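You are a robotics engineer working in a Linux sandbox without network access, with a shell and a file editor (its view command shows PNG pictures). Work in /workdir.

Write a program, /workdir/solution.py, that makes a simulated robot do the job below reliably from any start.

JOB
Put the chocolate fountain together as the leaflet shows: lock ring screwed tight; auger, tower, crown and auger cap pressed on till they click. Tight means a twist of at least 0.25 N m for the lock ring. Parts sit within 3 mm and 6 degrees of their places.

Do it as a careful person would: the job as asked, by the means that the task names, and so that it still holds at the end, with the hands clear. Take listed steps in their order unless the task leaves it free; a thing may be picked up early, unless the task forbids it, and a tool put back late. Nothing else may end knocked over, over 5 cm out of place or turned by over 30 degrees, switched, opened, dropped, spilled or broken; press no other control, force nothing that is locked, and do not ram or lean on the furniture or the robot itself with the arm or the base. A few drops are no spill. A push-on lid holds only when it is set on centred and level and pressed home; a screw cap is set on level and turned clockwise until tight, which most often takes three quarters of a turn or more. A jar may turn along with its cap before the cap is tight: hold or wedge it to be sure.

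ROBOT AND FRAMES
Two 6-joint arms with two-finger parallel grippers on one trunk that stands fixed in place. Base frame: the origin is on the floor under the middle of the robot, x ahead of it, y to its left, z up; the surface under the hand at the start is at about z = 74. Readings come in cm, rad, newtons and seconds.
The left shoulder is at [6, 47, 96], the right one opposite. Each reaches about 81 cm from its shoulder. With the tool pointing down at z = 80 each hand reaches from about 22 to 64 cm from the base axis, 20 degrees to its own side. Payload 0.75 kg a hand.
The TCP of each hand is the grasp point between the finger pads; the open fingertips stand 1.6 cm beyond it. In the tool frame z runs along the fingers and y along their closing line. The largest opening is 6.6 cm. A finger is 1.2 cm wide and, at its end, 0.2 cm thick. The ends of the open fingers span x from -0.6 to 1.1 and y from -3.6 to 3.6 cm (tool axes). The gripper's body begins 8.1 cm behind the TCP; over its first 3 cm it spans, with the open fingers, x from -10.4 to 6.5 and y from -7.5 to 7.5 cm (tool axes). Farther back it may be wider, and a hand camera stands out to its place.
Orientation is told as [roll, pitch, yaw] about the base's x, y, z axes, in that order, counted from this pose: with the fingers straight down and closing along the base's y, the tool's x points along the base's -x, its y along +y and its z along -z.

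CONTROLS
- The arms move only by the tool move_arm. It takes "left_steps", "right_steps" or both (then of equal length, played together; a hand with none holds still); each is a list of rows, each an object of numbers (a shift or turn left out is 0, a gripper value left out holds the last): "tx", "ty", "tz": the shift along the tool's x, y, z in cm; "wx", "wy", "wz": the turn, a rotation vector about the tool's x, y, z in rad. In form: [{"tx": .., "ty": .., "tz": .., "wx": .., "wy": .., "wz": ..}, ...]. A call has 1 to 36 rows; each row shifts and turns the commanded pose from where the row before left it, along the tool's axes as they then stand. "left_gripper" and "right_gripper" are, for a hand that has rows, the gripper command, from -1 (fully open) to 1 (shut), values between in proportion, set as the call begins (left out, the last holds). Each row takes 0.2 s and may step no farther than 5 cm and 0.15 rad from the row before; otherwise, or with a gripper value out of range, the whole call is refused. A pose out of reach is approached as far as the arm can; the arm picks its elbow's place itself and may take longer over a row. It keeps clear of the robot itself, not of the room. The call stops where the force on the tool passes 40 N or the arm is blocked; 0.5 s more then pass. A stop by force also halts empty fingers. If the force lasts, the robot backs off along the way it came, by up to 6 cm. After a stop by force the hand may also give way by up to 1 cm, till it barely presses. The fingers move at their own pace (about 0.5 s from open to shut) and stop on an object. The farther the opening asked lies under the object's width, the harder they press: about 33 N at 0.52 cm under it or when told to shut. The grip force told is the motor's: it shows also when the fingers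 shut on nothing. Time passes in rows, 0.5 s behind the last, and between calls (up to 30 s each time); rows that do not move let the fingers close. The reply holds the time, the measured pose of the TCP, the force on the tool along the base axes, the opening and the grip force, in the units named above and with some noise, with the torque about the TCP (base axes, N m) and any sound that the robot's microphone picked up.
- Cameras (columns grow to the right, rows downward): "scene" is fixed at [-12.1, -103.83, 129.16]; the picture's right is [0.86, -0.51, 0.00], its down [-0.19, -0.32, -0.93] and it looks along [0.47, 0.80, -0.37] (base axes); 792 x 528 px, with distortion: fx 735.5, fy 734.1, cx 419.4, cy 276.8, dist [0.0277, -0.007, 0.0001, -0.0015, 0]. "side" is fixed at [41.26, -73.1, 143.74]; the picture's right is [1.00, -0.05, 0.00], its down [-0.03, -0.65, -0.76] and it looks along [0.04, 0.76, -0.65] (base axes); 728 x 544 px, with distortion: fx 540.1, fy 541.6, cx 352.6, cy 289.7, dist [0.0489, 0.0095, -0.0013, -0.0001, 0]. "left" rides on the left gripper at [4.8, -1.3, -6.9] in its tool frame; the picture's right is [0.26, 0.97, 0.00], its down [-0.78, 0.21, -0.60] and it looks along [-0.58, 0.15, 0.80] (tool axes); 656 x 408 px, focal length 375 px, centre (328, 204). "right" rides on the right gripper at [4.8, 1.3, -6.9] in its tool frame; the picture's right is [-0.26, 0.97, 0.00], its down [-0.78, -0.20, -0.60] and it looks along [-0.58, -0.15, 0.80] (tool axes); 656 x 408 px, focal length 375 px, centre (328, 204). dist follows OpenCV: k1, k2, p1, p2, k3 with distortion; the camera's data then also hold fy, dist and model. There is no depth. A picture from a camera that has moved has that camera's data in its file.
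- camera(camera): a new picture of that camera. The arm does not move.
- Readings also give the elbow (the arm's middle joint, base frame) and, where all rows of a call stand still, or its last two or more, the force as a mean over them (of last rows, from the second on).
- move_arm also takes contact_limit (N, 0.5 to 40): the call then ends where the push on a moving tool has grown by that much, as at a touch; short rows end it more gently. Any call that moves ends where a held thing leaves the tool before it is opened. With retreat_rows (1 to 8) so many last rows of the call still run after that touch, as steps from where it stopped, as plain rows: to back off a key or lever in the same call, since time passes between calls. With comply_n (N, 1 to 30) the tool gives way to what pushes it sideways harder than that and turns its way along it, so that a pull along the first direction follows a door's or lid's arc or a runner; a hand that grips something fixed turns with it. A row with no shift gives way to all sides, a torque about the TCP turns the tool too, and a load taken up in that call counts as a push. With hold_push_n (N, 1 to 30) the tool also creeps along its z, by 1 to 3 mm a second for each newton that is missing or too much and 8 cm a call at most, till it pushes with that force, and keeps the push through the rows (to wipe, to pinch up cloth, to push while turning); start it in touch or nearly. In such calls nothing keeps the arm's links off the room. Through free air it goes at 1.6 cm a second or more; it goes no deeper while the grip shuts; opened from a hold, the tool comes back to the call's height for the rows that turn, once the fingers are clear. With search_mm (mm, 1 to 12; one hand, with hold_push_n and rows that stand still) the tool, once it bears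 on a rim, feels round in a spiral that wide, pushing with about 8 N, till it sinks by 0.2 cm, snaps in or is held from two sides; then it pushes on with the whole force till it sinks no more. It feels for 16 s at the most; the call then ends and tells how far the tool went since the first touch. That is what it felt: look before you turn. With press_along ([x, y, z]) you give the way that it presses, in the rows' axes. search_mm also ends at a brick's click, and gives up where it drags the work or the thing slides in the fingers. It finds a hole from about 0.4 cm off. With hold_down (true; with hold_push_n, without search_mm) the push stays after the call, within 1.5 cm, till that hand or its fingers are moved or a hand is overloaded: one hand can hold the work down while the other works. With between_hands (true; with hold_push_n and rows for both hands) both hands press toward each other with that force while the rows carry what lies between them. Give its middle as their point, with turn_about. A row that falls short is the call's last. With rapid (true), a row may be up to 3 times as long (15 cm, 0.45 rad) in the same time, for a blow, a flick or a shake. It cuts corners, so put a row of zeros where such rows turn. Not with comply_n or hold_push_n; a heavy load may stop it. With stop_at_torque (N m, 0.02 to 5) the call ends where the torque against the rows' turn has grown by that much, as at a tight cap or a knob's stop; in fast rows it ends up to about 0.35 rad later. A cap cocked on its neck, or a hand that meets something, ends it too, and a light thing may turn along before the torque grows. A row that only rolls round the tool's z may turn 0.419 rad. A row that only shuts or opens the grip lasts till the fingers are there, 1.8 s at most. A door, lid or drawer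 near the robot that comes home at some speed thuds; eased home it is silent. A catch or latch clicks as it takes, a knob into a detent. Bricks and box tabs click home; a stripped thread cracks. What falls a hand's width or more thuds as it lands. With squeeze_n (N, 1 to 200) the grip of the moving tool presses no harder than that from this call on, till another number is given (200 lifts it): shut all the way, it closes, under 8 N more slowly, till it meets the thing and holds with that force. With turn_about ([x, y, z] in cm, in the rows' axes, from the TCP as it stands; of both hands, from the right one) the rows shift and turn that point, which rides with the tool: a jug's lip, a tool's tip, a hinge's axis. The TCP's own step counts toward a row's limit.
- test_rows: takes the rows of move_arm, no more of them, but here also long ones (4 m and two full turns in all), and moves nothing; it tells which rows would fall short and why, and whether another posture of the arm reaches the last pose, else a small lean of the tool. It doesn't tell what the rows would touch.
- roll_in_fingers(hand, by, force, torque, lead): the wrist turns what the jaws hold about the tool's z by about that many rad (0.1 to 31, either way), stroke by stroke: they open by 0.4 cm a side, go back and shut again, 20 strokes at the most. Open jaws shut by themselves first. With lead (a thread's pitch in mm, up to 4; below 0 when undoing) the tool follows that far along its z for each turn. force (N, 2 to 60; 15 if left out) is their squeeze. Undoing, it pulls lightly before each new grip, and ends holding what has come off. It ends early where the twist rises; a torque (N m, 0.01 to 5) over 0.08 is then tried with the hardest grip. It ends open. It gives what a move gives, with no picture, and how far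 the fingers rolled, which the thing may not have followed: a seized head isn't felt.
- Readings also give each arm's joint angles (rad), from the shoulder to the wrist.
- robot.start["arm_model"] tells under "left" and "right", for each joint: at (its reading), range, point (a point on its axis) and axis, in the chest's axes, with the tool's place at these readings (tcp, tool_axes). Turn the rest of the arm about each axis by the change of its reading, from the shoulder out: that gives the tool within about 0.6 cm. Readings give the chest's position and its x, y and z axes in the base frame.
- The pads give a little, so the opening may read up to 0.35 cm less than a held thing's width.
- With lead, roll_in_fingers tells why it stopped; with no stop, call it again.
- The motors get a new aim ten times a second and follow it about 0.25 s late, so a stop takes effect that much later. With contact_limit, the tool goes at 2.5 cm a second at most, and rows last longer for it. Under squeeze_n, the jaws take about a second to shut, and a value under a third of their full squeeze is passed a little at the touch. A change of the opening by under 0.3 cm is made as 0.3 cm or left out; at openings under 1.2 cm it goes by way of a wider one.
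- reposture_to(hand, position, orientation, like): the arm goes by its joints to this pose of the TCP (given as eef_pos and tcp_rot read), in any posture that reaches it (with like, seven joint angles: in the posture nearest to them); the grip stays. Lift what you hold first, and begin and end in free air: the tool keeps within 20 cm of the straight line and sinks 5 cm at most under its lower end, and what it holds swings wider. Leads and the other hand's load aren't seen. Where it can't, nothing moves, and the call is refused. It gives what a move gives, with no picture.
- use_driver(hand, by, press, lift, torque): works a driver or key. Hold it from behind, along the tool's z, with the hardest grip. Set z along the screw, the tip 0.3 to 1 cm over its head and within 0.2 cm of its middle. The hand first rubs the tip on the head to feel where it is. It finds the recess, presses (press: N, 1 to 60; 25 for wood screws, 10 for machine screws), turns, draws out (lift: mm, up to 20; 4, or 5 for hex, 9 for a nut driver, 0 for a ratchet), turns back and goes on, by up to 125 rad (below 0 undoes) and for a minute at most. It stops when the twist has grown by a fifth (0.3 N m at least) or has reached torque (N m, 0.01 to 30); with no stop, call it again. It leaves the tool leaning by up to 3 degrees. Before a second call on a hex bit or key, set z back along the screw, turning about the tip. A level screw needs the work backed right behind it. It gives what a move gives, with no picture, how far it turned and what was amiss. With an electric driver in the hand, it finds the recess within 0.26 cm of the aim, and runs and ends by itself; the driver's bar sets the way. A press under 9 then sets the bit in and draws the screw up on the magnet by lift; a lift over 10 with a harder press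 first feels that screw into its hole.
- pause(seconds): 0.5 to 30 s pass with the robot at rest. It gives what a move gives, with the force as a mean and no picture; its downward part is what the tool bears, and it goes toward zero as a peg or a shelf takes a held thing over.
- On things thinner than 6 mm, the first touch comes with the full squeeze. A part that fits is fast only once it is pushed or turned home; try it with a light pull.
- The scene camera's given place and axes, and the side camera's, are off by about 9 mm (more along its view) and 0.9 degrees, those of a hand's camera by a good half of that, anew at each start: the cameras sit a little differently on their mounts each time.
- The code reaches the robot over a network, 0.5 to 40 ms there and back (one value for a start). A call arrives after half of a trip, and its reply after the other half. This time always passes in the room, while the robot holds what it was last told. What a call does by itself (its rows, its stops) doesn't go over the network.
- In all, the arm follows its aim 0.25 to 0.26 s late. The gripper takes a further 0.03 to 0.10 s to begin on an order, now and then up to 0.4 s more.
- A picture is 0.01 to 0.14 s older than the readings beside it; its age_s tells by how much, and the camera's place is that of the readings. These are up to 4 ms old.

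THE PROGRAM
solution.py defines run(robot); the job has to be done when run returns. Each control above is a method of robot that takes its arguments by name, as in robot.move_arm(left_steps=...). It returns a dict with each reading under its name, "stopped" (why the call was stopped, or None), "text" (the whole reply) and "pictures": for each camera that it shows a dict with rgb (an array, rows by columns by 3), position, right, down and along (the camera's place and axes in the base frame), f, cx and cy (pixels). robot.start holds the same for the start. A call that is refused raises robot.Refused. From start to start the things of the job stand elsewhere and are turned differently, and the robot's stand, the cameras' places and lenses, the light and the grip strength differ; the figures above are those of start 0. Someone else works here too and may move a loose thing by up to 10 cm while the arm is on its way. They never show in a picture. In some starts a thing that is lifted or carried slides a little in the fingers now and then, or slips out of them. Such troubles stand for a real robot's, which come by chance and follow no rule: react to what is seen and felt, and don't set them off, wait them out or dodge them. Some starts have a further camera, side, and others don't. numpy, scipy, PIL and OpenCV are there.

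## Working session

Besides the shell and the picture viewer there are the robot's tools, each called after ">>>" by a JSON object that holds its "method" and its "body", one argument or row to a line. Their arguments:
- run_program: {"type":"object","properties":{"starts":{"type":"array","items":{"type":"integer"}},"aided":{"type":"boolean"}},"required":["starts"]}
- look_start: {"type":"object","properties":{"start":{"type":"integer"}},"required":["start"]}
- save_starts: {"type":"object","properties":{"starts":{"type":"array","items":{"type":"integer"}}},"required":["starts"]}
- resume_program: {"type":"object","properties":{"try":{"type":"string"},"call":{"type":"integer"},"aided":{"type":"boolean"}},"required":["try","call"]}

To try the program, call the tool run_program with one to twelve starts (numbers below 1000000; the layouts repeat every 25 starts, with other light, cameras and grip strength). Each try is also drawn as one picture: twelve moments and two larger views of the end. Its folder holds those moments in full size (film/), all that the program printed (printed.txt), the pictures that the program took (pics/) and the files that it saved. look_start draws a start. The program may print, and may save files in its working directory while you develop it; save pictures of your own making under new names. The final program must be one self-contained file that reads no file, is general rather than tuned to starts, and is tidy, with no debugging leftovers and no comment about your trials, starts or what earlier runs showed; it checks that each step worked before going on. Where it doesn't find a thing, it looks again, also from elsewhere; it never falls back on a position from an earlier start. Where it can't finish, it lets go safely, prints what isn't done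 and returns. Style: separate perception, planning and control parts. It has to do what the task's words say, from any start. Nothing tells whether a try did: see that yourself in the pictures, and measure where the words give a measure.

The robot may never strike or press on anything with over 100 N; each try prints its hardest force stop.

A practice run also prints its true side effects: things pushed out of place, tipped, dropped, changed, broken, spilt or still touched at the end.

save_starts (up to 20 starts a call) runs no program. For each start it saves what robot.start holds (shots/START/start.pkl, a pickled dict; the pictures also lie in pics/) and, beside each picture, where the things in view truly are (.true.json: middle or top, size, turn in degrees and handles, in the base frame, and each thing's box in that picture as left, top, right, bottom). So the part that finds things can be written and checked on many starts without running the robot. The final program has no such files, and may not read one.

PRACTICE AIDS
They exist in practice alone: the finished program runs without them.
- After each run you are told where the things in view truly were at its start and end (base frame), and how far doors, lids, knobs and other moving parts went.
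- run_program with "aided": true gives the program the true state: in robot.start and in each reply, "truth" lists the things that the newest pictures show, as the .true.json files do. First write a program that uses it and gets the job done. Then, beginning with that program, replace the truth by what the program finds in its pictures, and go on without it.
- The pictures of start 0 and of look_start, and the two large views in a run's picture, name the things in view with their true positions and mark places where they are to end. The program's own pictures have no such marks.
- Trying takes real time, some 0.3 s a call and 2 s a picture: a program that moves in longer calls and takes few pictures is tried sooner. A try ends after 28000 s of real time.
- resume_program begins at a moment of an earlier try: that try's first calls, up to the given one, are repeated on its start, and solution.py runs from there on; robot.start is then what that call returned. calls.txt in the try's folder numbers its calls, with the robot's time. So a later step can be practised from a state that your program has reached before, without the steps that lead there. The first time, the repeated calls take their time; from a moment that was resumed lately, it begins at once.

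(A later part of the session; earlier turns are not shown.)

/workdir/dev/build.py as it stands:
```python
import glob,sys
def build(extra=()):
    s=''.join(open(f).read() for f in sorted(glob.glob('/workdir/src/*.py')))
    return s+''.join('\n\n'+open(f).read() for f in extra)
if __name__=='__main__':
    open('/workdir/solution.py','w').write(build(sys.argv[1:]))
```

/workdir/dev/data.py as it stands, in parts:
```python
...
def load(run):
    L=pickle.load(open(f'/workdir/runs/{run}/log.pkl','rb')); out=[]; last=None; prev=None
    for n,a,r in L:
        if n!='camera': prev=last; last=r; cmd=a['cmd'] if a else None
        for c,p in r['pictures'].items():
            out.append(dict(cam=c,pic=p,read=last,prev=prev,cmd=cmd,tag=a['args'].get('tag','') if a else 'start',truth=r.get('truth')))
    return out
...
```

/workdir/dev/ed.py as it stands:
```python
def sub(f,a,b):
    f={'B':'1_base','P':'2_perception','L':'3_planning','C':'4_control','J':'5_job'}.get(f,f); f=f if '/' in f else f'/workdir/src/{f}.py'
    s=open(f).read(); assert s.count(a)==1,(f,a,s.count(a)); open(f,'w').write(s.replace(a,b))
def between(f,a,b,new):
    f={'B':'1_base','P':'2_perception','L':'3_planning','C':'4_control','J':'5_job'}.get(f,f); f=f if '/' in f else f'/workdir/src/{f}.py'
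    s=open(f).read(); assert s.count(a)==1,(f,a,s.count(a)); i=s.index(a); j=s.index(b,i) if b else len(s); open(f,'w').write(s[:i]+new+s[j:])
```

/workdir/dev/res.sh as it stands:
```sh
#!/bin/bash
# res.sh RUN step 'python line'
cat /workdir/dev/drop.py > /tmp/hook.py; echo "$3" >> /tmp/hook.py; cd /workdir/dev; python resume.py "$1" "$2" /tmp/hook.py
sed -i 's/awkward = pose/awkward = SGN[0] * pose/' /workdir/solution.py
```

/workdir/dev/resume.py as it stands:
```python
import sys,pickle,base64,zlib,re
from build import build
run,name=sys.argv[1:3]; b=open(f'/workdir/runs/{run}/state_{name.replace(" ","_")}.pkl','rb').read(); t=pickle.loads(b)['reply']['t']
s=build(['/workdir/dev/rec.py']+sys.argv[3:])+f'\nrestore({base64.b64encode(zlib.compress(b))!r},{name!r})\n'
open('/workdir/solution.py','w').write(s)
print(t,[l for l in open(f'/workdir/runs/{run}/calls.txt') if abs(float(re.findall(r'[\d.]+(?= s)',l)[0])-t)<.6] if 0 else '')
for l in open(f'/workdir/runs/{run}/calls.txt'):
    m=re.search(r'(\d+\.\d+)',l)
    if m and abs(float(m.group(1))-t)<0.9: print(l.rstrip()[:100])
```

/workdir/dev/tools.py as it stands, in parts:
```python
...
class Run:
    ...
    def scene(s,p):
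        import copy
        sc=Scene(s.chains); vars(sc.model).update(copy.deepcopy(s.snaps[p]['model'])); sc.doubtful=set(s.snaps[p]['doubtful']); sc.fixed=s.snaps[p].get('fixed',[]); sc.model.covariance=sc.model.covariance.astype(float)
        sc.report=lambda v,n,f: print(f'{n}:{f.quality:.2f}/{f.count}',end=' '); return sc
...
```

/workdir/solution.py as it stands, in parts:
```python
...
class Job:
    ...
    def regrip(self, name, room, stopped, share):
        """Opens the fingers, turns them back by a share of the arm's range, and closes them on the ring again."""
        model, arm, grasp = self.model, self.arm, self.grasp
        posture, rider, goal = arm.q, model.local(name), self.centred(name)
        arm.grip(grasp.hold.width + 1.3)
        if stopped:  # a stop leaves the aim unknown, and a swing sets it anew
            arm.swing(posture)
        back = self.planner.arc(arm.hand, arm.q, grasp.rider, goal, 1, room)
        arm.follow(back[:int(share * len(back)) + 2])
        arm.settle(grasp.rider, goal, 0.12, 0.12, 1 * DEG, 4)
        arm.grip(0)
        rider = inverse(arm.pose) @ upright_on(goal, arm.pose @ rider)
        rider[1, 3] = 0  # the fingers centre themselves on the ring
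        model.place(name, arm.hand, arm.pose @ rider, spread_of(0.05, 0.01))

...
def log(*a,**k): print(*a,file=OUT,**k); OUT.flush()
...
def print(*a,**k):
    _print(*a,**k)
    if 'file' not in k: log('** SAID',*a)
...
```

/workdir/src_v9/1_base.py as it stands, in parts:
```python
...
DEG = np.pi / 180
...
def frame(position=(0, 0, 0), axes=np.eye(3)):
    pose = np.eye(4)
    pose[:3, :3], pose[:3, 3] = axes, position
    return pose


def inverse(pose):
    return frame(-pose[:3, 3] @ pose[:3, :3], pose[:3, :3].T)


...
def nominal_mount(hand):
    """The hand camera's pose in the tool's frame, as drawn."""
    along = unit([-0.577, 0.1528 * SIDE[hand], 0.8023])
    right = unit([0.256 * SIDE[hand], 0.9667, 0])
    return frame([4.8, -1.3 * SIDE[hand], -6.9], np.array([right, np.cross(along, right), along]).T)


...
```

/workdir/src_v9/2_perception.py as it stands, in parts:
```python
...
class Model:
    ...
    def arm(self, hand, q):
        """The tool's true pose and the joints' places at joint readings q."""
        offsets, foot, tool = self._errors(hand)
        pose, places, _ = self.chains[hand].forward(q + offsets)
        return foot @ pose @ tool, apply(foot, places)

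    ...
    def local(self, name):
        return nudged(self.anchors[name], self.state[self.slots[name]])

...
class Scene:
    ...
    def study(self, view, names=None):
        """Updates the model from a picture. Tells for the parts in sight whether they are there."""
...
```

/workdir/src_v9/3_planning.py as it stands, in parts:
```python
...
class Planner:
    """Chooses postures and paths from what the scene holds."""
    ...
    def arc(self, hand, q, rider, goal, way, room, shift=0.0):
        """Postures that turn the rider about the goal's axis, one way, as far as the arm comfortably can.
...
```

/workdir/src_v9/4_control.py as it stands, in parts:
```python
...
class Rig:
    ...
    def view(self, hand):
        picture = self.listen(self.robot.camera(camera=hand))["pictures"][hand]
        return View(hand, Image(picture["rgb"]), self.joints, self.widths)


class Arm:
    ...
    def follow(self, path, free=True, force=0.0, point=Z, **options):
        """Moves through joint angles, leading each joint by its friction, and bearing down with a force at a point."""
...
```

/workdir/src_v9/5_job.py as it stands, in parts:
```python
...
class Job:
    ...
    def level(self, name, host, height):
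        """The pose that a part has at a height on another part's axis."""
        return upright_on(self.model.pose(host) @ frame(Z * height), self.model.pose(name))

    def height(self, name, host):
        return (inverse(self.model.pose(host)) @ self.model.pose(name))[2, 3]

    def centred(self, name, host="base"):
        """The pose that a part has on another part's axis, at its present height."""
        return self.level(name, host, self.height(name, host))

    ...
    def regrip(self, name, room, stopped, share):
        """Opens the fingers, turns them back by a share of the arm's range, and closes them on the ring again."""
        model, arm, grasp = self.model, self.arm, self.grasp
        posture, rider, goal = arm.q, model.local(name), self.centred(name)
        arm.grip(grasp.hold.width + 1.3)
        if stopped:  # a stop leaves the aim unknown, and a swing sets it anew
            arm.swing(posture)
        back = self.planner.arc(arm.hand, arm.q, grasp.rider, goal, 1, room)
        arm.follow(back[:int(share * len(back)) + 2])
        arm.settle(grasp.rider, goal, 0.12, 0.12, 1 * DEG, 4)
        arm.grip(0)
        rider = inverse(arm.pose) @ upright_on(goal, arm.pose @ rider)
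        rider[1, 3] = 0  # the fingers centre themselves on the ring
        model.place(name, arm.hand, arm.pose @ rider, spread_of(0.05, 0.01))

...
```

```bash
cd /workdir/dev; cp final_v9.py ../solution.py; cat > h6.py <<'EOF'
import pickle,sys,re,glob,numpy as np
for run in sys.argv[1:]:
    L=pickle.load(open(f'{run}/log.pkl','rb')); txt=open(f'{run}/log.txt').read()
    if '== screw' not in txt or 'FIXED lock' not in txt: continue
    part=txt[txt.index('== screw'):txt.index('FIXED lock')]; ns=[int(x) for x in re.findall(r'#(\d+)',part)]
    tilt=re.findall(r'took (\w+) tilt (\d+)',txt[:txt.index('== screw')])[-1]
    L=[x for x in L if not isinstance(x[2],str)]; out=[]; b0=None
    for i in range(ns[0],ns[-1]):
        n,k,r=L[i]
        if n=='camera' and L[i+1][0]!='camera':
            b=[t for j in (i,i-1) for t in L[j][2].get('truth',[]) if t['name']=='fountain base' and L[j][0]=='camera']
            if b:
                v=np.r_[b[0]['centre'][:2],b[0]['yaw']]; b0=v if b0 is None else b0; d=v-b0; out.append('%.1f/%d'%(np.hypot(*d[:2]),(d[2]+180)%360-180))
    print(run.split('/')[-1],tilt[0][0],tilt[1],b0[:2].round(0),' '.join(out))
EOF
python h6.py ../runs/051_* ../runs/049_* ../runs/047_* ../runs/042_* ../runs/041_*; sed -n '/== screw/,/FIXED lock/p' ../runs/051_start41/log.txt | cut -c1-170 | sed -n 1,60p
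```

```text
051_start16 l 16 [51.  8.] 0.0/0 0.0/0 0.0/0 0.2/-2 0.2/-2 0.2/-2 0.3/-3 0.3/-3 0.4/-3
051_start21 l 30 [53.  1.] 0.0/0 0.0/0 0.1/0 0.0/0 0.0/0 0.0/0 0.1/0 0.1/0 0.1/-1 0.1/-1 0.3/-2 0.3/-2 0.3/-2 0.4/-3
051_start41 l 16 [51.  8.] 0.0/0 0.0/0 0.0/0 0.0/0 0.1/-1 0.1/-1 0.1/-1 0.1/-1 0.4/5
051_start45 l 0 [49. 12.] 0.0/0 0.0/0 0.0/0 0.0/-1 0.0/-1 0.1/-1 0.2/-4
049_start15 r 30 [54. -2.] 0.0/0 0.0/0 0.0/0 0.0/0 0.0/0 0.0/0 0.0/0 0.0/0 0.0/0 0.0/0 0.0/0 0.0/0 0.0/0 0.0/0 0.0/0 0.1/2
049_start16 l 16 [51.  8.] 0.0/0 0.0/-2 0.0/-2 0.0/-2 0.0/-2 0.0/-2 0.0/-2 0.0/-2 0.2/-1
049_start18 l 24 [53. 10.] 0.0/0 0.0/0 0.0/0 0.0/0 0.0/0 0.0/0 0.0/0 0.0/0 0.1/0
049_start19 l 30 [54.  7.] 0.0/0 0.0/0 0.1/0 0.1/0 0.1/-1 0.1/-1 0.1/-1 0.1/-1 0.1/-1 0.1/-1 0.4/-2
049_start20 l 0 [49. 12.] 0.0/0 0.0/-1 0.0/-1 0.0/-1 0.0/-1 0.1/-1 0.1/0
049_start21 l 30 [53.  1.] 0.0/0 0.0/0 0.0/0 0.0/0 0.0/0 0.0/0 0.1/-1 0.1/-1 0.1/-1 0.1/-1 0.3/-1 0.5/-3 0.5/-3 0.5/-3 0.6/-1
049_start22 l 0 [39.  7.] 0.0/0 0.0/0 0.0/0 0.0/0 0.1/0 0.1/0 0.1/-4
049_start24 l 8 [35. 13.] 0.0/0 0.0/0 0.0/-1 0.1/-1 0.1/-1 0.1/-1 0.1/-1
047_start18 l 16 [53. 10.] 0.0/0 0.0/0 0.0/0 0.0/0 0.0/0 0.0/0 0.0/-1 0.0/-1 0.0/-1
047_start19 l 30 [54.  7.] 0.0/0 0.0/0 0.0/0 0.0/0 0.1/0 0.1/0 0.1/0 0.1/-1 0.1/-1 0.1/-1
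047_start20 l 0 [49. 12.] 0.0/0 0.0/0 0.0/0 0.1/-1 0.1/-1 0.1/-1 0.1/0
042_start101 l 0 [35.  4.] 0.0/0 0.2/-1 0.2/-1 0.2/-1 0.2/-1 0.2/-1 0.2/-1
042_start104 l 0 [38.  6.] 0.0/0 0.0/0 0.0/0 0.0/0 0.1/-1 0.1/-2 0.4/-4
042_start105 l 0 [38. 12.] 0.0/0 0.0/0 0.1/0 0.1/0 0.1/0 0.1/0 0.1/0
042_start83 l 30 [52.  6.] 0.0/0 0.1/1 0.2/-1 0.2/-1 0.3/-2 0.3/-2 0.5/-4 0.5/-4 0.6/-4 1.0/-3
042_start84 l 0 [37.  7.] 0.0/0 0.0/0 0.0/0 0.0/0 0.0/0 0.0/-1 0.0/-1
042_start85 l 0 [35.  8.] 0.0/0 0.0/0 0.0/0 0.0/0 0.0/0 0.0/0 0.0/1
042_start86 l 30 [53.  1.] 0.0/0 0.0/0 0.0/0 0.0/0 0.1/0 0.1/0 0.1/-1 0.3/-2 0.4/-3 0.5/-3 0.5/-4 0.6/-4 0.9/-7 1.1/-10
042_start87 l 16 [44. 14.] 0.0/0 0.0/0 0.1/-2 0.2/-3 0.2/-4 0.2/-4 0.3/-7
042_start89 l 0 [41.  6.] 0.0/0 0.0/0 0.0/0 0.0/0 0.0/0 0.1/-1 0.1/-1
041_start63 l 8 [42.  6.] 0.0/0 0.0/0 0.0/0 0.0/0 0.0/0 0.0/0 0.1/1
041_start64 l 0 [41.  6.] 0.0/0 0.0/0 0.0/0 0.0/0 0.0/0 0.1/-1 0.1/-2
041_start75 l 8 [46.  5.] 0.0/0 0.0/0 0.0/0 0.0/-1 0.0/-1 0.1/-1 0.1/-3
041_start76 l 0 [35.  4.] 0.0/0 0.1/-1 0.1/-1 0.1/-1 0.1/-1 0.1/-1 0.4/-4
041_start77 l 24 [51.  6.] 0.0/0 0.0/0 0.0/-1 0.0/-1 0.0/-1 0.0/-1 0.0/-1 0.0/-1 0.0/0
041_start78 l 8 [46.  9.] 0.0/0 0.0/0 0.0/0 0.1/0 0.1/0 0.1/-1 0.0/-2
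041_start79 l 8 [38.  6.] 0.0/0 0.0/0 0.0/0 0.0/0 0.0/0 0.0/0 0.1/-6
041_start80 l 0 [38. 13.] 0.0/0 0.0/0 0.0/0 0.0/0 0.0/0 0.1/-1 0.1/0
041_start81 l 8 [47.  7.] 0.0/0 0.0/0 0.0/0 0.0/0 0.0/0 0.0/0 0.1/1
041_start82 l 0 [42.  6.] 0.0/0 0.0/0 0.0/0 0.0/0 0.0/0 0.0/0 0.0/1
== screw lock ring
== watch right 0.0
  #167 t=158.6 repo r0 (52.73 -8.90 91.96) F(-10 -5 -1) T-0.02 w 6.59 0.0
  #168 P80 l base:0.96/84 basin:0.64/199 lock ring:0.90/221 sealing ring:0.78/80 
  #169 P81 r base:0.78/65 basin:0.86/204 lock ring:0.92/38 sealing ring:0.81/53 
    > lock ring mid(-0.01 -0.00 7.96) foot(-0.02 -0.00) lean(0.3 -0.0) TRUE(0.0 0.0 8.0) tilt 0 yaw 67.0 baseyaw 7.0
  #170 t=160.0 move l2 (51.06 8.60 83.86) F(-0 1 6) T0.01 w 4.86 30.1
  #171 t=164.3 move l11 (50.88 8.61 83.77) F(-9 6 5) T0.14 w 4.86 29.6
  #172 t=165.4 move l3 (50.88 8.62 83.75) F(6 -4 -1) T0.02 w 4.86 30.6
  #173 P82 l base:0.93/85 basin:0.79/201 lock ring:0.91/222 sealing ring:0.71/80 
  #174 P83 r base:0.72/90 basin:0.88/210 lock ring:0.89/47 sealing ring:0.88/51 
    > lock ring mid(-0.01 0.00 7.91) foot(-0.00 0.01) lean(-0.4 -0.3) TRUE(0.0 0.0 8.0) tilt 0 yaw -11.0 baseyaw 7.0
  #175 t=166.7 move l1 (50.94 8.59 83.75) F(7 -6 -0) T0.01 w 6.18 0.0
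  #176 t=171.7 move l22 (51.24 8.88 84.07) F(-9 10 -0) T-0.07 w 6.18 0.0
    settled True (-0.07 -0.03 -0.02) (0.0 0.2) q (46 59 38 -18 83 81)
  #177 t=173.1 move l1 (51.30 8.81 84.09) F(7 -7 6) T0.00 w 4.89 29.6
  #178 t=174.1 move l2 (51.29 8.84 84.10) F(7 -7 11) T0.03 w 4.89 30.7
  #179 t=179.4 move l22 (50.84 8.53 83.59) F(-9 4 4) T0.13 w 4.89 29.8
  #180 t=180.5 move l3 (50.86 8.51 83.58) F(-5 3 -2) T0.02 w 4.89 29.5
  #181 P84 l base:0.89/87 basin:0.79/201 lock ring:0.95/225 sealing ring:0.75/73 
  #182 P85 r base:0.71/89 basin:0.87/209 lock ring:0.93/45 sealing ring:0.78/41 
    > lock ring mid(-0.00 -0.02 7.83) foot(-0.00 -0.01) lean(-0.0 -0.2) TRUE(0.0 0.0 7.9) tilt 0 yaw -166.0 baseyaw 7.0
  #183 t=181.7 move l1 (50.88 8.51 83.58) F(-0 -0 -1) T-0.04 w 6.18 0.0
  #184 t=186.9 move l23 (51.29 8.91 84.16) F(-10 11 1) T-0.09 w 6.18 0.0
  #185 t=187.6 move l1 (51.17 8.90 84.17) F(3 -2 -0) T0.04 w 6.18 0.0
  #186 t=188.4 move l1 (51.17 8.90 84.17) F(2 -2 1) T0.00 w 6.18 0.0
  #187 t=189.1 move l1 (51.15 8.93 84.01) F(5 -6 1) T-0.01 w 6.18 0.0
    settled True (-0.05 -0.06 -0.01) (0.0 0.0) q (46 61 33 -18 87 87)
  #188 t=190.5 move l1 (51.17 8.82 83.99) F(10 -12 3) T0.11 w 4.86 30.2
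  #189 t=191.5 move l2 (51.18 8.83 83.98) F(-3 4 7) T0.03 w 4.86 30.1
  #190 t=197.0 move l23 (50.90 8.65 83.47) F(-13 8 5) T0.10 w 4.86 29.3
  #191 t=198.1 move l3 (50.93 8.64 83.49) F(-13 10 -1) T0.03 w 4.86 30.4
  #192 P86 l base:0.87/93 basin:0.78/203 lock ring:0.94/217 (disturbed) sealing ring:0.90/67 
  #193 P87 r base:0.70/86 basin:0.86/207 lock ring:0.95/44 sealing ring:0.66/38 
    > lock ring mid(0.00 -0.01 7.73) foot(-0.00 -0.01) lean(0.1 -0.1) TRUE(0.0 0.0 7.8) tilt 0 yaw 30.0 baseyaw 7.0
  #194 t=199.4 move l1 (50.99 8.63 83.51) F(5 -4 -0) T-0.02 w 6.24 0.0
  #195 t=204.6 move l23 (51.33 9.03 83.95) F(-9 12 1) T-0.12 w 6.24 0.0
  #196 t=205.6 move l1 (51.15 8.98 84.05) F(6 -5 0) T0.05 w 6.24 0.0
  #197 t=206.5 move l1 (50.97 9.06 83.50) F(-1 2 -0) T0.03 w 6.24 0.1
  #198 t=207.2 move l1 (51.28 8.91 84.18) F(-5 4 -1) T0.01 w 6.24 0.1
  #199 t=207.9 move l1 (51.18 8.95 83.96) F(5 -5 2) T-0.09 w 6.24 0.0
    settled False (-0.04 -0.01 -0.06) (-0.1 -0.3) q (46 61 33 -18 87 86)
  #200 t=209.2 move l1 (51.11 8.82 83.90) F(-1 1 0) T-0.04 w 4.83 30.3
  #201 t=210.2 move l2 (51.12 8.85 83.90) F(-0 2 10) T-0.03 w 4.83 30.1
  #202 t=219.2 move l23 (50.87 8.74 83.44) F(-13 8 4) T0.10 w 4.83 30.5
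  #203 t=220.3 move l3 (50.87 8.74 83.43) F(-8 6 -0) T-0.04 w 4.83 30.4
  #204 P88 l base:0.87/93 basin:0.77/202 lock ring:0.93/215 sealing ring:0.98/62 
  #205 P89 r base:0.67/87 basin:0.87/206 lock ring:0.98/41 sealing ring:0.81/36 
    > lock ring mid(-0.01 -0.02 7.64) foot(-0.01 -0.02) lean(0.1 -0.1) TRUE(0.0 0.0 7.7) tilt 0 yaw -132.0 baseyaw 6.0
  #206 t=221.5 move l1 (50.87 8.77 83.45) F(-6 5 0) T-0.02 w 6.21 0.0
  #207 t=226.7 move l23 (51.20 8.97 83.77) F(-9 10 0) T-0.07 w 6.21 0.0
    settled True (-0.11 0.00 0.04) (-0.1 0.2) q (46 61 35 -18 85 85)
  #208 t=228.1 move l1 (51.22 8.93 83.80) F(-4 5 0) T-0.10 w 4.83 29.6
  #209 t=229.1 move l2 (51.23 8.96 83.79) F(-2 3 8) T0.00 w 4.83 29.3
  #210 t=235.9 move l23 (50.81 8.60 83.32) F(-12 8 6) T0.13 w 4.83 29.9
  #211 t=237.0 move l3 (50.81 8.59 83.31) F(-9 7 -3) T-0.05 w 4.83 28.9
  #212 P90 l base:0.85/97 basin:0.77/205 lock ring:0.89/221 sealing ring:1.00/45 
  #213 P91 r base:0.69/89 basin:0.86/202 lock ring:1.00/41 sealing ring:0.91/33 
    > lock ring mid(0.01 -0.01 7.57) foot(0.01 -0.01) lean(0.1 -0.3) TRUE(0.0 0.0 7.6) tilt 0 yaw 67.0 baseyaw 6.0
  #214 t=238.3 move l1 (50.78 8.62 83.25) F(-1 -0 -1) T-0.04 w 6.24 0.1
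```

```bash
cd /workdir/runs; ls 050_start41/pics | sed -n 160,166p; awk '$2>150 && $2<300' 050_start41/calls.txt | awk '{printf "%s:%s%s ", $1,$2,substr($4,1,1)}'; echo; cd ../dev; cat > h7.py <<'EOF'
from tools import *
import sys
for run,lo,hi in (('050_start41',70,112),('051_start41',78,108)):
    print(run)
    fs=sorted(glob.glob(f'/workdir/runs/{run}/pics/*.json'),key=lambda f:int(os.path.basename(f).split('_')[0]))
    for f in fs[lo:hi]:
        if 'left' not in f or 'true' in f: continue
        j=json.load(open(f)); cam=frame(j['position'],np.array([j['right'],j['down'],j['along']]).T); t=cam@inverse(nominal_mount('left'))
        print(os.path.basename(f),t[:3,3],'tilt %.1f'%np.degrees(np.arccos(-t[2,2])),'yaw %.0f'%np.degrees(np.arctan2(-t[1,0],-t[0,0])),'roll %.1f'%np.degrees(t[2,1]))
EOF
python h7.py
```

```text
171_left.png
172_right.json
172_right.png
176_left.json
176_left.png
178_left.json
178_left.png
156:150.5r 157:150.5c 158:151.8m 159:151.8c 160:153.1m 161:153.1c 162:154.7m 163:157.0r 164:157.1c 165:157.2c 166:158.3m 167:162.7m 168:163.8m 169:163.8c 170:164.0c 171:165.0m 172:170.2m 173:171.7m 174:172.8m 175:180.3m 176:181.4m 177:181.4c 178:181.6c 179:182.6m 180:188.0m 181:189.4m 182:190.4m 183:198.6m 184:199.7m 185:199.7c 186:199.9c 187:200.7m 188:205.9m 189:207.3m 190:208.4m 191:215.9m 192:217.1m 193:217.1c 194:217.2c 195:218.3m 196:223.5m 197:224.9m 198:225.9m 199:231.0m 200:232.1m 201:232.1c 202:232.3c 203:233.3m 204:238.5m 205:240.0m 206:240.9m 207:248.1m 208:249.2m 209:249.2c 210:249.4c 211:250.4m 212:255.8m 213:257.3m 214:258.3m 215:266.2m 216:267.3m 217:267.3c 218:267.5c 219:268.3m 220:273.5m 221:274.9m 222:275.9m 223:279.1m 224:280.2m 225:280.2c 226:280.4c 227:281.2m 228:281.9r 229:283.7m 230:284.4m 231:285.8m 232:286.8m 233:287.5m 234:288.6m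 235:289.5m 236:291.2m 237:291.2c 238:291.4c 239:294.5r 240:295.8m 241:297.9r 
050_start41
155_left.json [50.86  8.84 86.96] tilt 14.2 yaw -45 roll 2.7
160_left.json [50.87  8.84 86.95] tilt 14.2 yaw -45 roll 2.7
163_left.json [50.87  8.82 84.81] tilt 14.3 yaw -45 roll 2.7
164_left.json [50.87  8.83 84.79] tilt 14.3 yaw -45 roll 2.7
167_left.json [50.94  8.78 83.85] tilt 14.5 yaw -45 roll 2.7
171_left.json [49.57 10.14 89.28] tilt 14.4 yaw -44 roll 2.9
176_left.json [49.04 10.38 89.13] tilt 22.0 yaw -45 roll 3.0
178_left.json [50.13  9.34 86.1 ] tilt 22.2 yaw -45 roll 2.8
180_left.json [50.84  8.69 83.66] tilt 22.3 yaw -45 roll 2.8
183_left.json [50.89  8.67 83.68] tilt 22.4 yaw -46 roll 2.8
189_left.json [50.91  8.77 83.58] tilt 21.0 yaw -122 roll 0.3
199_left.json [50.62  8.48 83.59] tilt 20.8 yaw -123 roll -0.3
208_left.json [50.23  8.12 83.47] tilt 21.0 yaw -124 roll -1.2
218_left.json [49.92  7.95 83.37] tilt 21.1 yaw -126 roll -0.8
227_left.json [49.91  7.96 83.28] tilt 20.8 yaw -128 roll -0.7
236_left.json [49.88  7.86 83.17] tilt 20.9 yaw -129 roll -1.1
245_left.json [49.84  7.99 83.2 ] tilt 20.9 yaw -124 roll -0.7
253_left.json [49.11  7.76 83.25] tilt 22.5 yaw -17 roll 2.9
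266_left.json [46.96  6.73 88.92] tilt 25.4 yaw 26 roll 2.2
273_left.json [41.48 45.01 91.55] tilt 73.2 yaw -12 roll 2.7
275_left.json [44.82 45.05 90.33] tilt 72.9 yaw -11 roll 2.4
277_left.json [47.09 44.97 89.78] tilt 73.1 yaw -13 roll 3.2
280_left.json [47.12 45.01 94.82] tilt 73.0 yaw -13 roll 3.2
283_left.json [ 48.06   7.56 102.31] tilt 72.4 yaw -57 roll 4.0
288_left.json [ 48.12   7.46 102.37] tilt 72.5 yaw -57 roll 4.0
051_start41
175_left.json [49.5  10.05 88.86] tilt 15.0 yaw -45 roll 2.6
180_left.json [49.82  9.93 89.82] tilt 14.9 yaw -45 roll 2.9
182_left.json [50.57  9.1  86.44] tilt 14.7 yaw -45 roll 2.6
184_left.json [50.99  8.67 83.88] tilt 14.8 yaw -45 roll 2.5
187_left.json [51.06  8.67 83.86] tilt 14.8 yaw -45 roll 2.7
193_left.json [50.95  8.64 83.77] tilt 13.5 yaw -122 roll -0.3
202_left.json [50.93  8.55 83.6 ] tilt 13.3 yaw -122 roll -0.8
215_left.json [51.01  8.66 83.52] tilt 12.9 yaw -123 roll -1.5
229_left.json [50.96  8.75 83.46] tilt 12.6 yaw -124 roll -1.1
238_left.json [50.88  8.63 83.34] tilt 13.5 yaw -125 roll -1.2
247_left.json [50.87  8.67 83.29] tilt 13.4 yaw -125 roll -1.1
258_left.json [50.92  8.7  83.13] tilt 13.0 yaw -126 roll -1.2
267_left.json [51.05  9.14 83.22] tilt 14.9 yaw -13 roll 2.9
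281_left.json [49.57  8.62 89.63] tilt 17.0 yaw 21 roll 2.4
```

```bash
cd /workdir/dev; cat >> drop.py <<'EOF'
def prefer(tilt):
    g=Planner.blame
    Planner.blame=lambda s,gr: g(s,gr)+5*(abs(gr.tilt-tilt*DEG)>0.02)*(s.model.parents['lock ring']=='base')
EOF
./res.sh 051_start41 "lock ring" 'only("lock ring"); prefer(24)'
```

```text
113.8 
116 113.8 s move_arm
117 113.8 s camera
118 113.9 s camera
```

>>> {"method": "resume_program", "body": {
  "try": "051_start41",
  "call": 118,
  "aided": true
}}

```text
start 41: the program ran to its end; ended at 287 s after 124 calls; force stops 0; side effects: none; picture: runs/052_start41/film.png
truly, at the start (base frame, cm): fountain base middle [50.8, 8.5, 79.0], turned 7.0 degrees; fountain basin middle [37.0, 31.0, 76.0], turned 80.0 degrees; sealing ring middle [51.9, 33.0, 74.4], turned -147.0 degrees; large tier middle [34.0, -16.0, 75.8], turned 99.0 degrees; medium tier middle [51.0, -9.3, 75.5], turned 9.0 degrees; small tier middle [38.1, -36.2, 75.3], turned -11.0 degrees; lock ring middle [56.8, 41.7, 74.7], turned -162.0 degrees; auger middle [47.7, 46.2, 82.8], turned 78.0 degrees; fountain tower middle [48.7, -30.7, 76.2], turned 89.0 degrees; fountain crown middle [35.9, -1.8, 75.3], turned 67.0 degrees; auger cap middle [32.4, 12.8, 74.9], turned -1.0 degrees; fountain leaflet middle [71.7, -0.9, 87.3], turned -93.0 degrees; auger block middle [47.7, 46.2, 74.9], turned -102.0 degrees
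truly, at the end (base frame, cm): fountain base middle [49.3, 7.8, 79.0], turned -8.0 degrees; fountain basin middle [49.4, 7.9, 82.2], turned 49.0 degrees; sealing ring middle [49.3, 7.8, 81.0], turned 136.0 degrees; large tier middle [34.0, -16.0, 75.8], turned 99.0 degrees; medium tier middle [51.0, -9.3, 75.5], turned 9.0 degrees; small tier middle [38.1, -36.2, 75.3], turned -11.0 degrees; lock ring middle [49.3, 7.8, 82.1], turned 48.0 degrees; auger middle [47.7, 46.2, 82.8], turned 78.0 degrees; fountain tower middle [48.7, -30.7, 76.2], turned 89.0 degrees; fountain crown middle [35.9, -1.8, 75.3], turned 67.0 degrees; auger cap middle [32.4, 12.8, 74.9], turned -1.0 degrees; fountain leaflet middle [71.7, -0.9, 87.3], turned -93.0 degrees; basket slat middle [43.5, -45.7, 76.4], turned 0.0 degrees; auger block middle [47.7, 46.2, 74.9], turned -102.0 degrees; basket slat middle [43.5, -48.9, 76.4], turned 0.0 degrees
Not put on: auger, tower, large tier, medium tier, small tier, crown, auger cap
```

```bash
cd /workdir/dev; python h6.py ../runs/052_start41; sed -n '/== screw/,/FIXED lock/p' ../runs/052_start41/log.txt | grep -v " P[0-9]" | cut -c1-130 | sed -n 8,30p; cat > /tmp/e3.py <<'EOF'
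import sys; sys.path.insert(0,'/workdir/dev')
from ed import *
sub('J','''        posture, rider, goal = arm.q, model.local(name), self.centred(name)
''','''        posture, rider, height = arm.q, model.local(name), self.height(name, "base")
''')
sub('J','''        back = self.planner.arc(arm.hand, arm.q, grasp.rider, goal, 1, room)
        arm.follow(back[:int(share * len(back)) + 2])
''','''        back = self.planner.arc(arm.hand, arm.q, grasp.rider, self.level(name, "base", height), 1, room)
        arm.follow(back[:int(share * len(back)) + 2])
        self.scene.study(self.rig.view(arm.hand), ["base", *self.scene.fixed])
        goal = self.level(name, "base", height)
''')
EOF
python /tmp/e3.py; ./res.sh 051_start41 "lock ring" 'only("lock ring"); prefer(24)' >/dev/null
```

```text
052_start41 l 24 [51.  8.] 0.0/0 0.0/0 0.4/-5 0.9/-9 1.1/-11 1.2/-12 1.4/-13 1.7/-16 1.7/-15
    > lock ring mid(-0.02 -0.01 7.93) foot(-0.02 -0.01) lean(-0.0 -0.2) TRUE(0.0 0.0 8.0) tilt 0 yaw -12.0 baseyaw 7.0
  #55 t=164.1 move l1 (50.96 8.64 83.60) F(5 -3 -1) T-0.12 w 6.26 0.0
  #56 t=169.3 move l23 (51.06 8.70 84.23) F(-9 11 1) T-0.05 w 6.26 0.0
    settled True (0.02 0.06 -0.04) (-0.0 0.1) q (49 62 32 -26 88 91)
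  #57 t=170.7 move l1 (51.09 8.63 84.24) F(-3 4 3) T0.01 w 4.83 29.4
  #58 t=171.7 move l2 (51.10 8.67 84.23) F(-3 5 8) T-0.05 w 4.83 29.4
  #59 t=178.8 move l23 (50.53 8.45 83.58) F(-12 5 6) T0.07 w 4.83 29.7
  #60 t=179.9 move l3 (50.54 8.45 83.57) F(0 -0 -0) T0.02 w 4.83 29.9
    > lock ring mid(-0.02 -0.03 7.84) foot(-0.02 -0.03) lean(-0.0 -0.2) TRUE(0.0 0.0 7.9) tilt 0 yaw -175.0 baseyaw 2.0
  #63 t=181.2 move l1 (50.53 8.45 83.57) F(6 -5 -0) T-0.04 w 6.24 0.1
  #64 t=186.4 move l23 (50.60 8.44 84.16) F(-8 10 1) T-0.10 w 6.24 0.1
    settled True (0.06 -0.04 -0.06) (-0.1 -0.1) q (49 61 36 -26 86 90)
  #65 t=187.8 move l1 (50.65 8.35 84.19) F(-1 3 2) T0.05 w 4.83 29.8
  #66 t=188.8 move l2 (50.68 8.35 84.15) F(2 1 10) T-0.08 w 4.83 29.9
  #67 t=196.7 move l23 (50.20 8.20 83.51) F(-13 4 5) T0.11 w 4.83 29.8
  #68 t=197.8 move l3 (50.22 8.20 83.52) F(-14 9 0) T0.10 w 4.83 29.8
    > lock ring mid(-0.00 -0.03 7.76) foot(-0.01 -0.03) lean(0.1 -0.3) TRUE(0.0 0.0 7.8) tilt 0 yaw 23.0 baseyaw -2.0
  #71 t=199.0 move l1 (50.20 8.23 83.19) F(11 -8 -1) T-0.06 w 6.24 0.1
  #72 t=204.2 move l23 (50.30 8.23 84.06) F(-8 10 1) T-0.05 w 6.24 0.0
    settled True (-0.04 -0.04 -0.05) (-0.0 0.1) q (50 59 38 -26 84 90)
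  #73 t=205.6 move l1 (50.34 8.09 84.01) F(6 -6 2) T0.02 w 4.86 29.9
  #74 t=206.6 move l2 (50.35 8.13 84.00) F(6 -7 10) T-0.04 w 4.86 29.9
  #75 t=213.1 move l23 (49.99 8.03 83.35) F(-14 6 5) T0.09 w 4.86 29.9
```

>>> {"method": "resume_program", "body": {
  "try": "051_start41",
  "call": 118,
  "aided": true
}}

```text
start 41: the program ran to its end; ended at 293 s after 136 calls; force stops 0; side effects: none; picture: runs/053_start41/film.png
truly, at the start (base frame, cm): fountain base middle [50.8, 8.5, 79.0], turned 7.0 degrees; fountain basin middle [37.0, 31.0, 76.0], turned 80.0 degrees; sealing ring middle [51.9, 33.0, 74.4], turned -147.0 degrees; large tier middle [34.0, -16.0, 75.8], turned 99.0 degrees; medium tier middle [51.0, -9.3, 75.5], turned 9.0 degrees; small tier middle [38.1, -36.2, 75.3], turned -11.0 degrees; lock ring middle [56.8, 41.7, 74.7], turned -162.0 degrees; auger middle [47.7, 46.2, 82.8], turned 78.0 degrees; fountain tower middle [48.7, -30.7, 76.2], turned 89.0 degrees; fountain crown middle [35.9, -1.8, 75.3], turned 67.0 degrees; auger cap middle [32.4, 12.8, 74.9], turned -1.0 degrees; fountain leaflet middle [71.7, -0.9, 87.3], turned -93.0 degrees; auger block middle [47.7, 46.2, 74.9], turned -102.0 degrees
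truly, at the end (base frame, cm): fountain base middle [50.8, 8.4, 79.0], turned 7.0 degrees; fountain basin middle [50.9, 8.5, 82.2], turned 63.0 degrees; sealing ring middle [50.8, 8.4, 81.0], turned 165.0 degrees; large tier middle [34.0, -16.0, 75.8], turned 99.0 degrees; medium tier middle [51.0, -9.3, 75.5], turned 9.0 degrees; small tier middle [38.1, -36.2, 75.3], turned -11.0 degrees; lock ring middle [50.8, 8.4, 82.1], turned 62.0 degrees; auger middle [47.7, 46.2, 82.8], turned 78.0 degrees; fountain tower middle [48.7, -30.7, 76.2], turned 89.0 degrees; fountain crown middle [35.9, -1.8, 75.3], turned 67.0 degrees; auger cap middle [32.4, 12.8, 74.9], turned -1.0 degrees; fountain leaflet middle [71.7, -0.9, 87.3], turned -93.0 degrees; auger block middle [47.7, 46.2, 74.9], turned -102.0 degrees; basket slat middle [43.5, -45.7, 76.4], turned 0.0 degrees; basket slat middle [43.5, -48.9, 76.4], turned 0.0 degrees
Not put on: auger, tower, large tier, medium tier, small tier, crown, auger cap
```

```bash
cd /workdir/dev; grep -n "def study" -A26 ../src/2_perception.py; python - <<'EOF'
import sys; sys.path.insert(0,'/workdir/dev')
from ed import *
sub('J','''        """Opens the fingers, turns them back by a share of the arm's range, and closes them on the ring again."""''','''        """Opens the fingers, turns them back by a share of the arm's range, centres them by sight, and closes them."""''')
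EOF
python build.py; cp -r ../src ../src_v10; cp ../solution.py final_v10.py; awk 'length>120' /workdir/solution.py; grep -n "truth\|open(\|pickle\|imwrite\|SGN" /workdir/solution.py; diff final_v9.py ../solution.py
```

```text
737:    def study(self, view, names=None):
738-        """Updates the model from a picture. Tells for the parts in sight whether they are there."""
739-        model = self.model
740-        model.moved_to(view.joints)
741-        free, verdicts = self.unblocked(view), {}
742-        for name in SHAPES:
743-            if (name in model.parents and name != "block" and (names is None or name in names)
744-                    and model.parents[name] not in self.doubtful):
745-                verdict = self.track(view, name, free)
746-                if verdict is not None:
747-                    verdicts[name] = verdict
748-                if verdict:
749-                    self.doubtful.discard(name)
750-                    self.move_block_along(name)
751-        return verdicts
752-
753-    def search(self, views, name, toppled=False):
754-        """Looks for a part in all of some pictures, and enters its best sighting into the model."""
755-        sightings = []
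756-        for view in views:
757-            self.model.moved_to(view.joints)
758-            found = self.spot(view, name, self.unblocked(view), toppled)
759-            if found:
760-                sightings.append((*found, view))
761-        if not sightings:
762-            return False
763-        _, pose, fit, view = max(sightings, key=lambda item: item[0])
2243c2243
<         """Opens the fingers, turns them back by a share of the arm's range, and closes them on the ring again."""
---
>         """Opens the fingers, turns them back by a share of the arm's range, centres them by sight, and closes them."""
2245c2245
<         posture, rider, goal = arm.q, model.local(name), self.centred(name)
---
>         posture, rider, height = arm.q, model.local(name), self.height(name, "base")
2249c2249
<         back = self.planner.arc(arm.hand, arm.q, grasp.rider, goal, 1, room)
---
>         back = self.planner.arc(arm.hand, arm.q, grasp.rider, self.level(name, "base", height), 1, room)
2250a2251,2252
>         self.scene.study(self.rig.view(arm.hand), ["base", *self.scene.fixed])
>         goal = self.level(name, "base", height)
```

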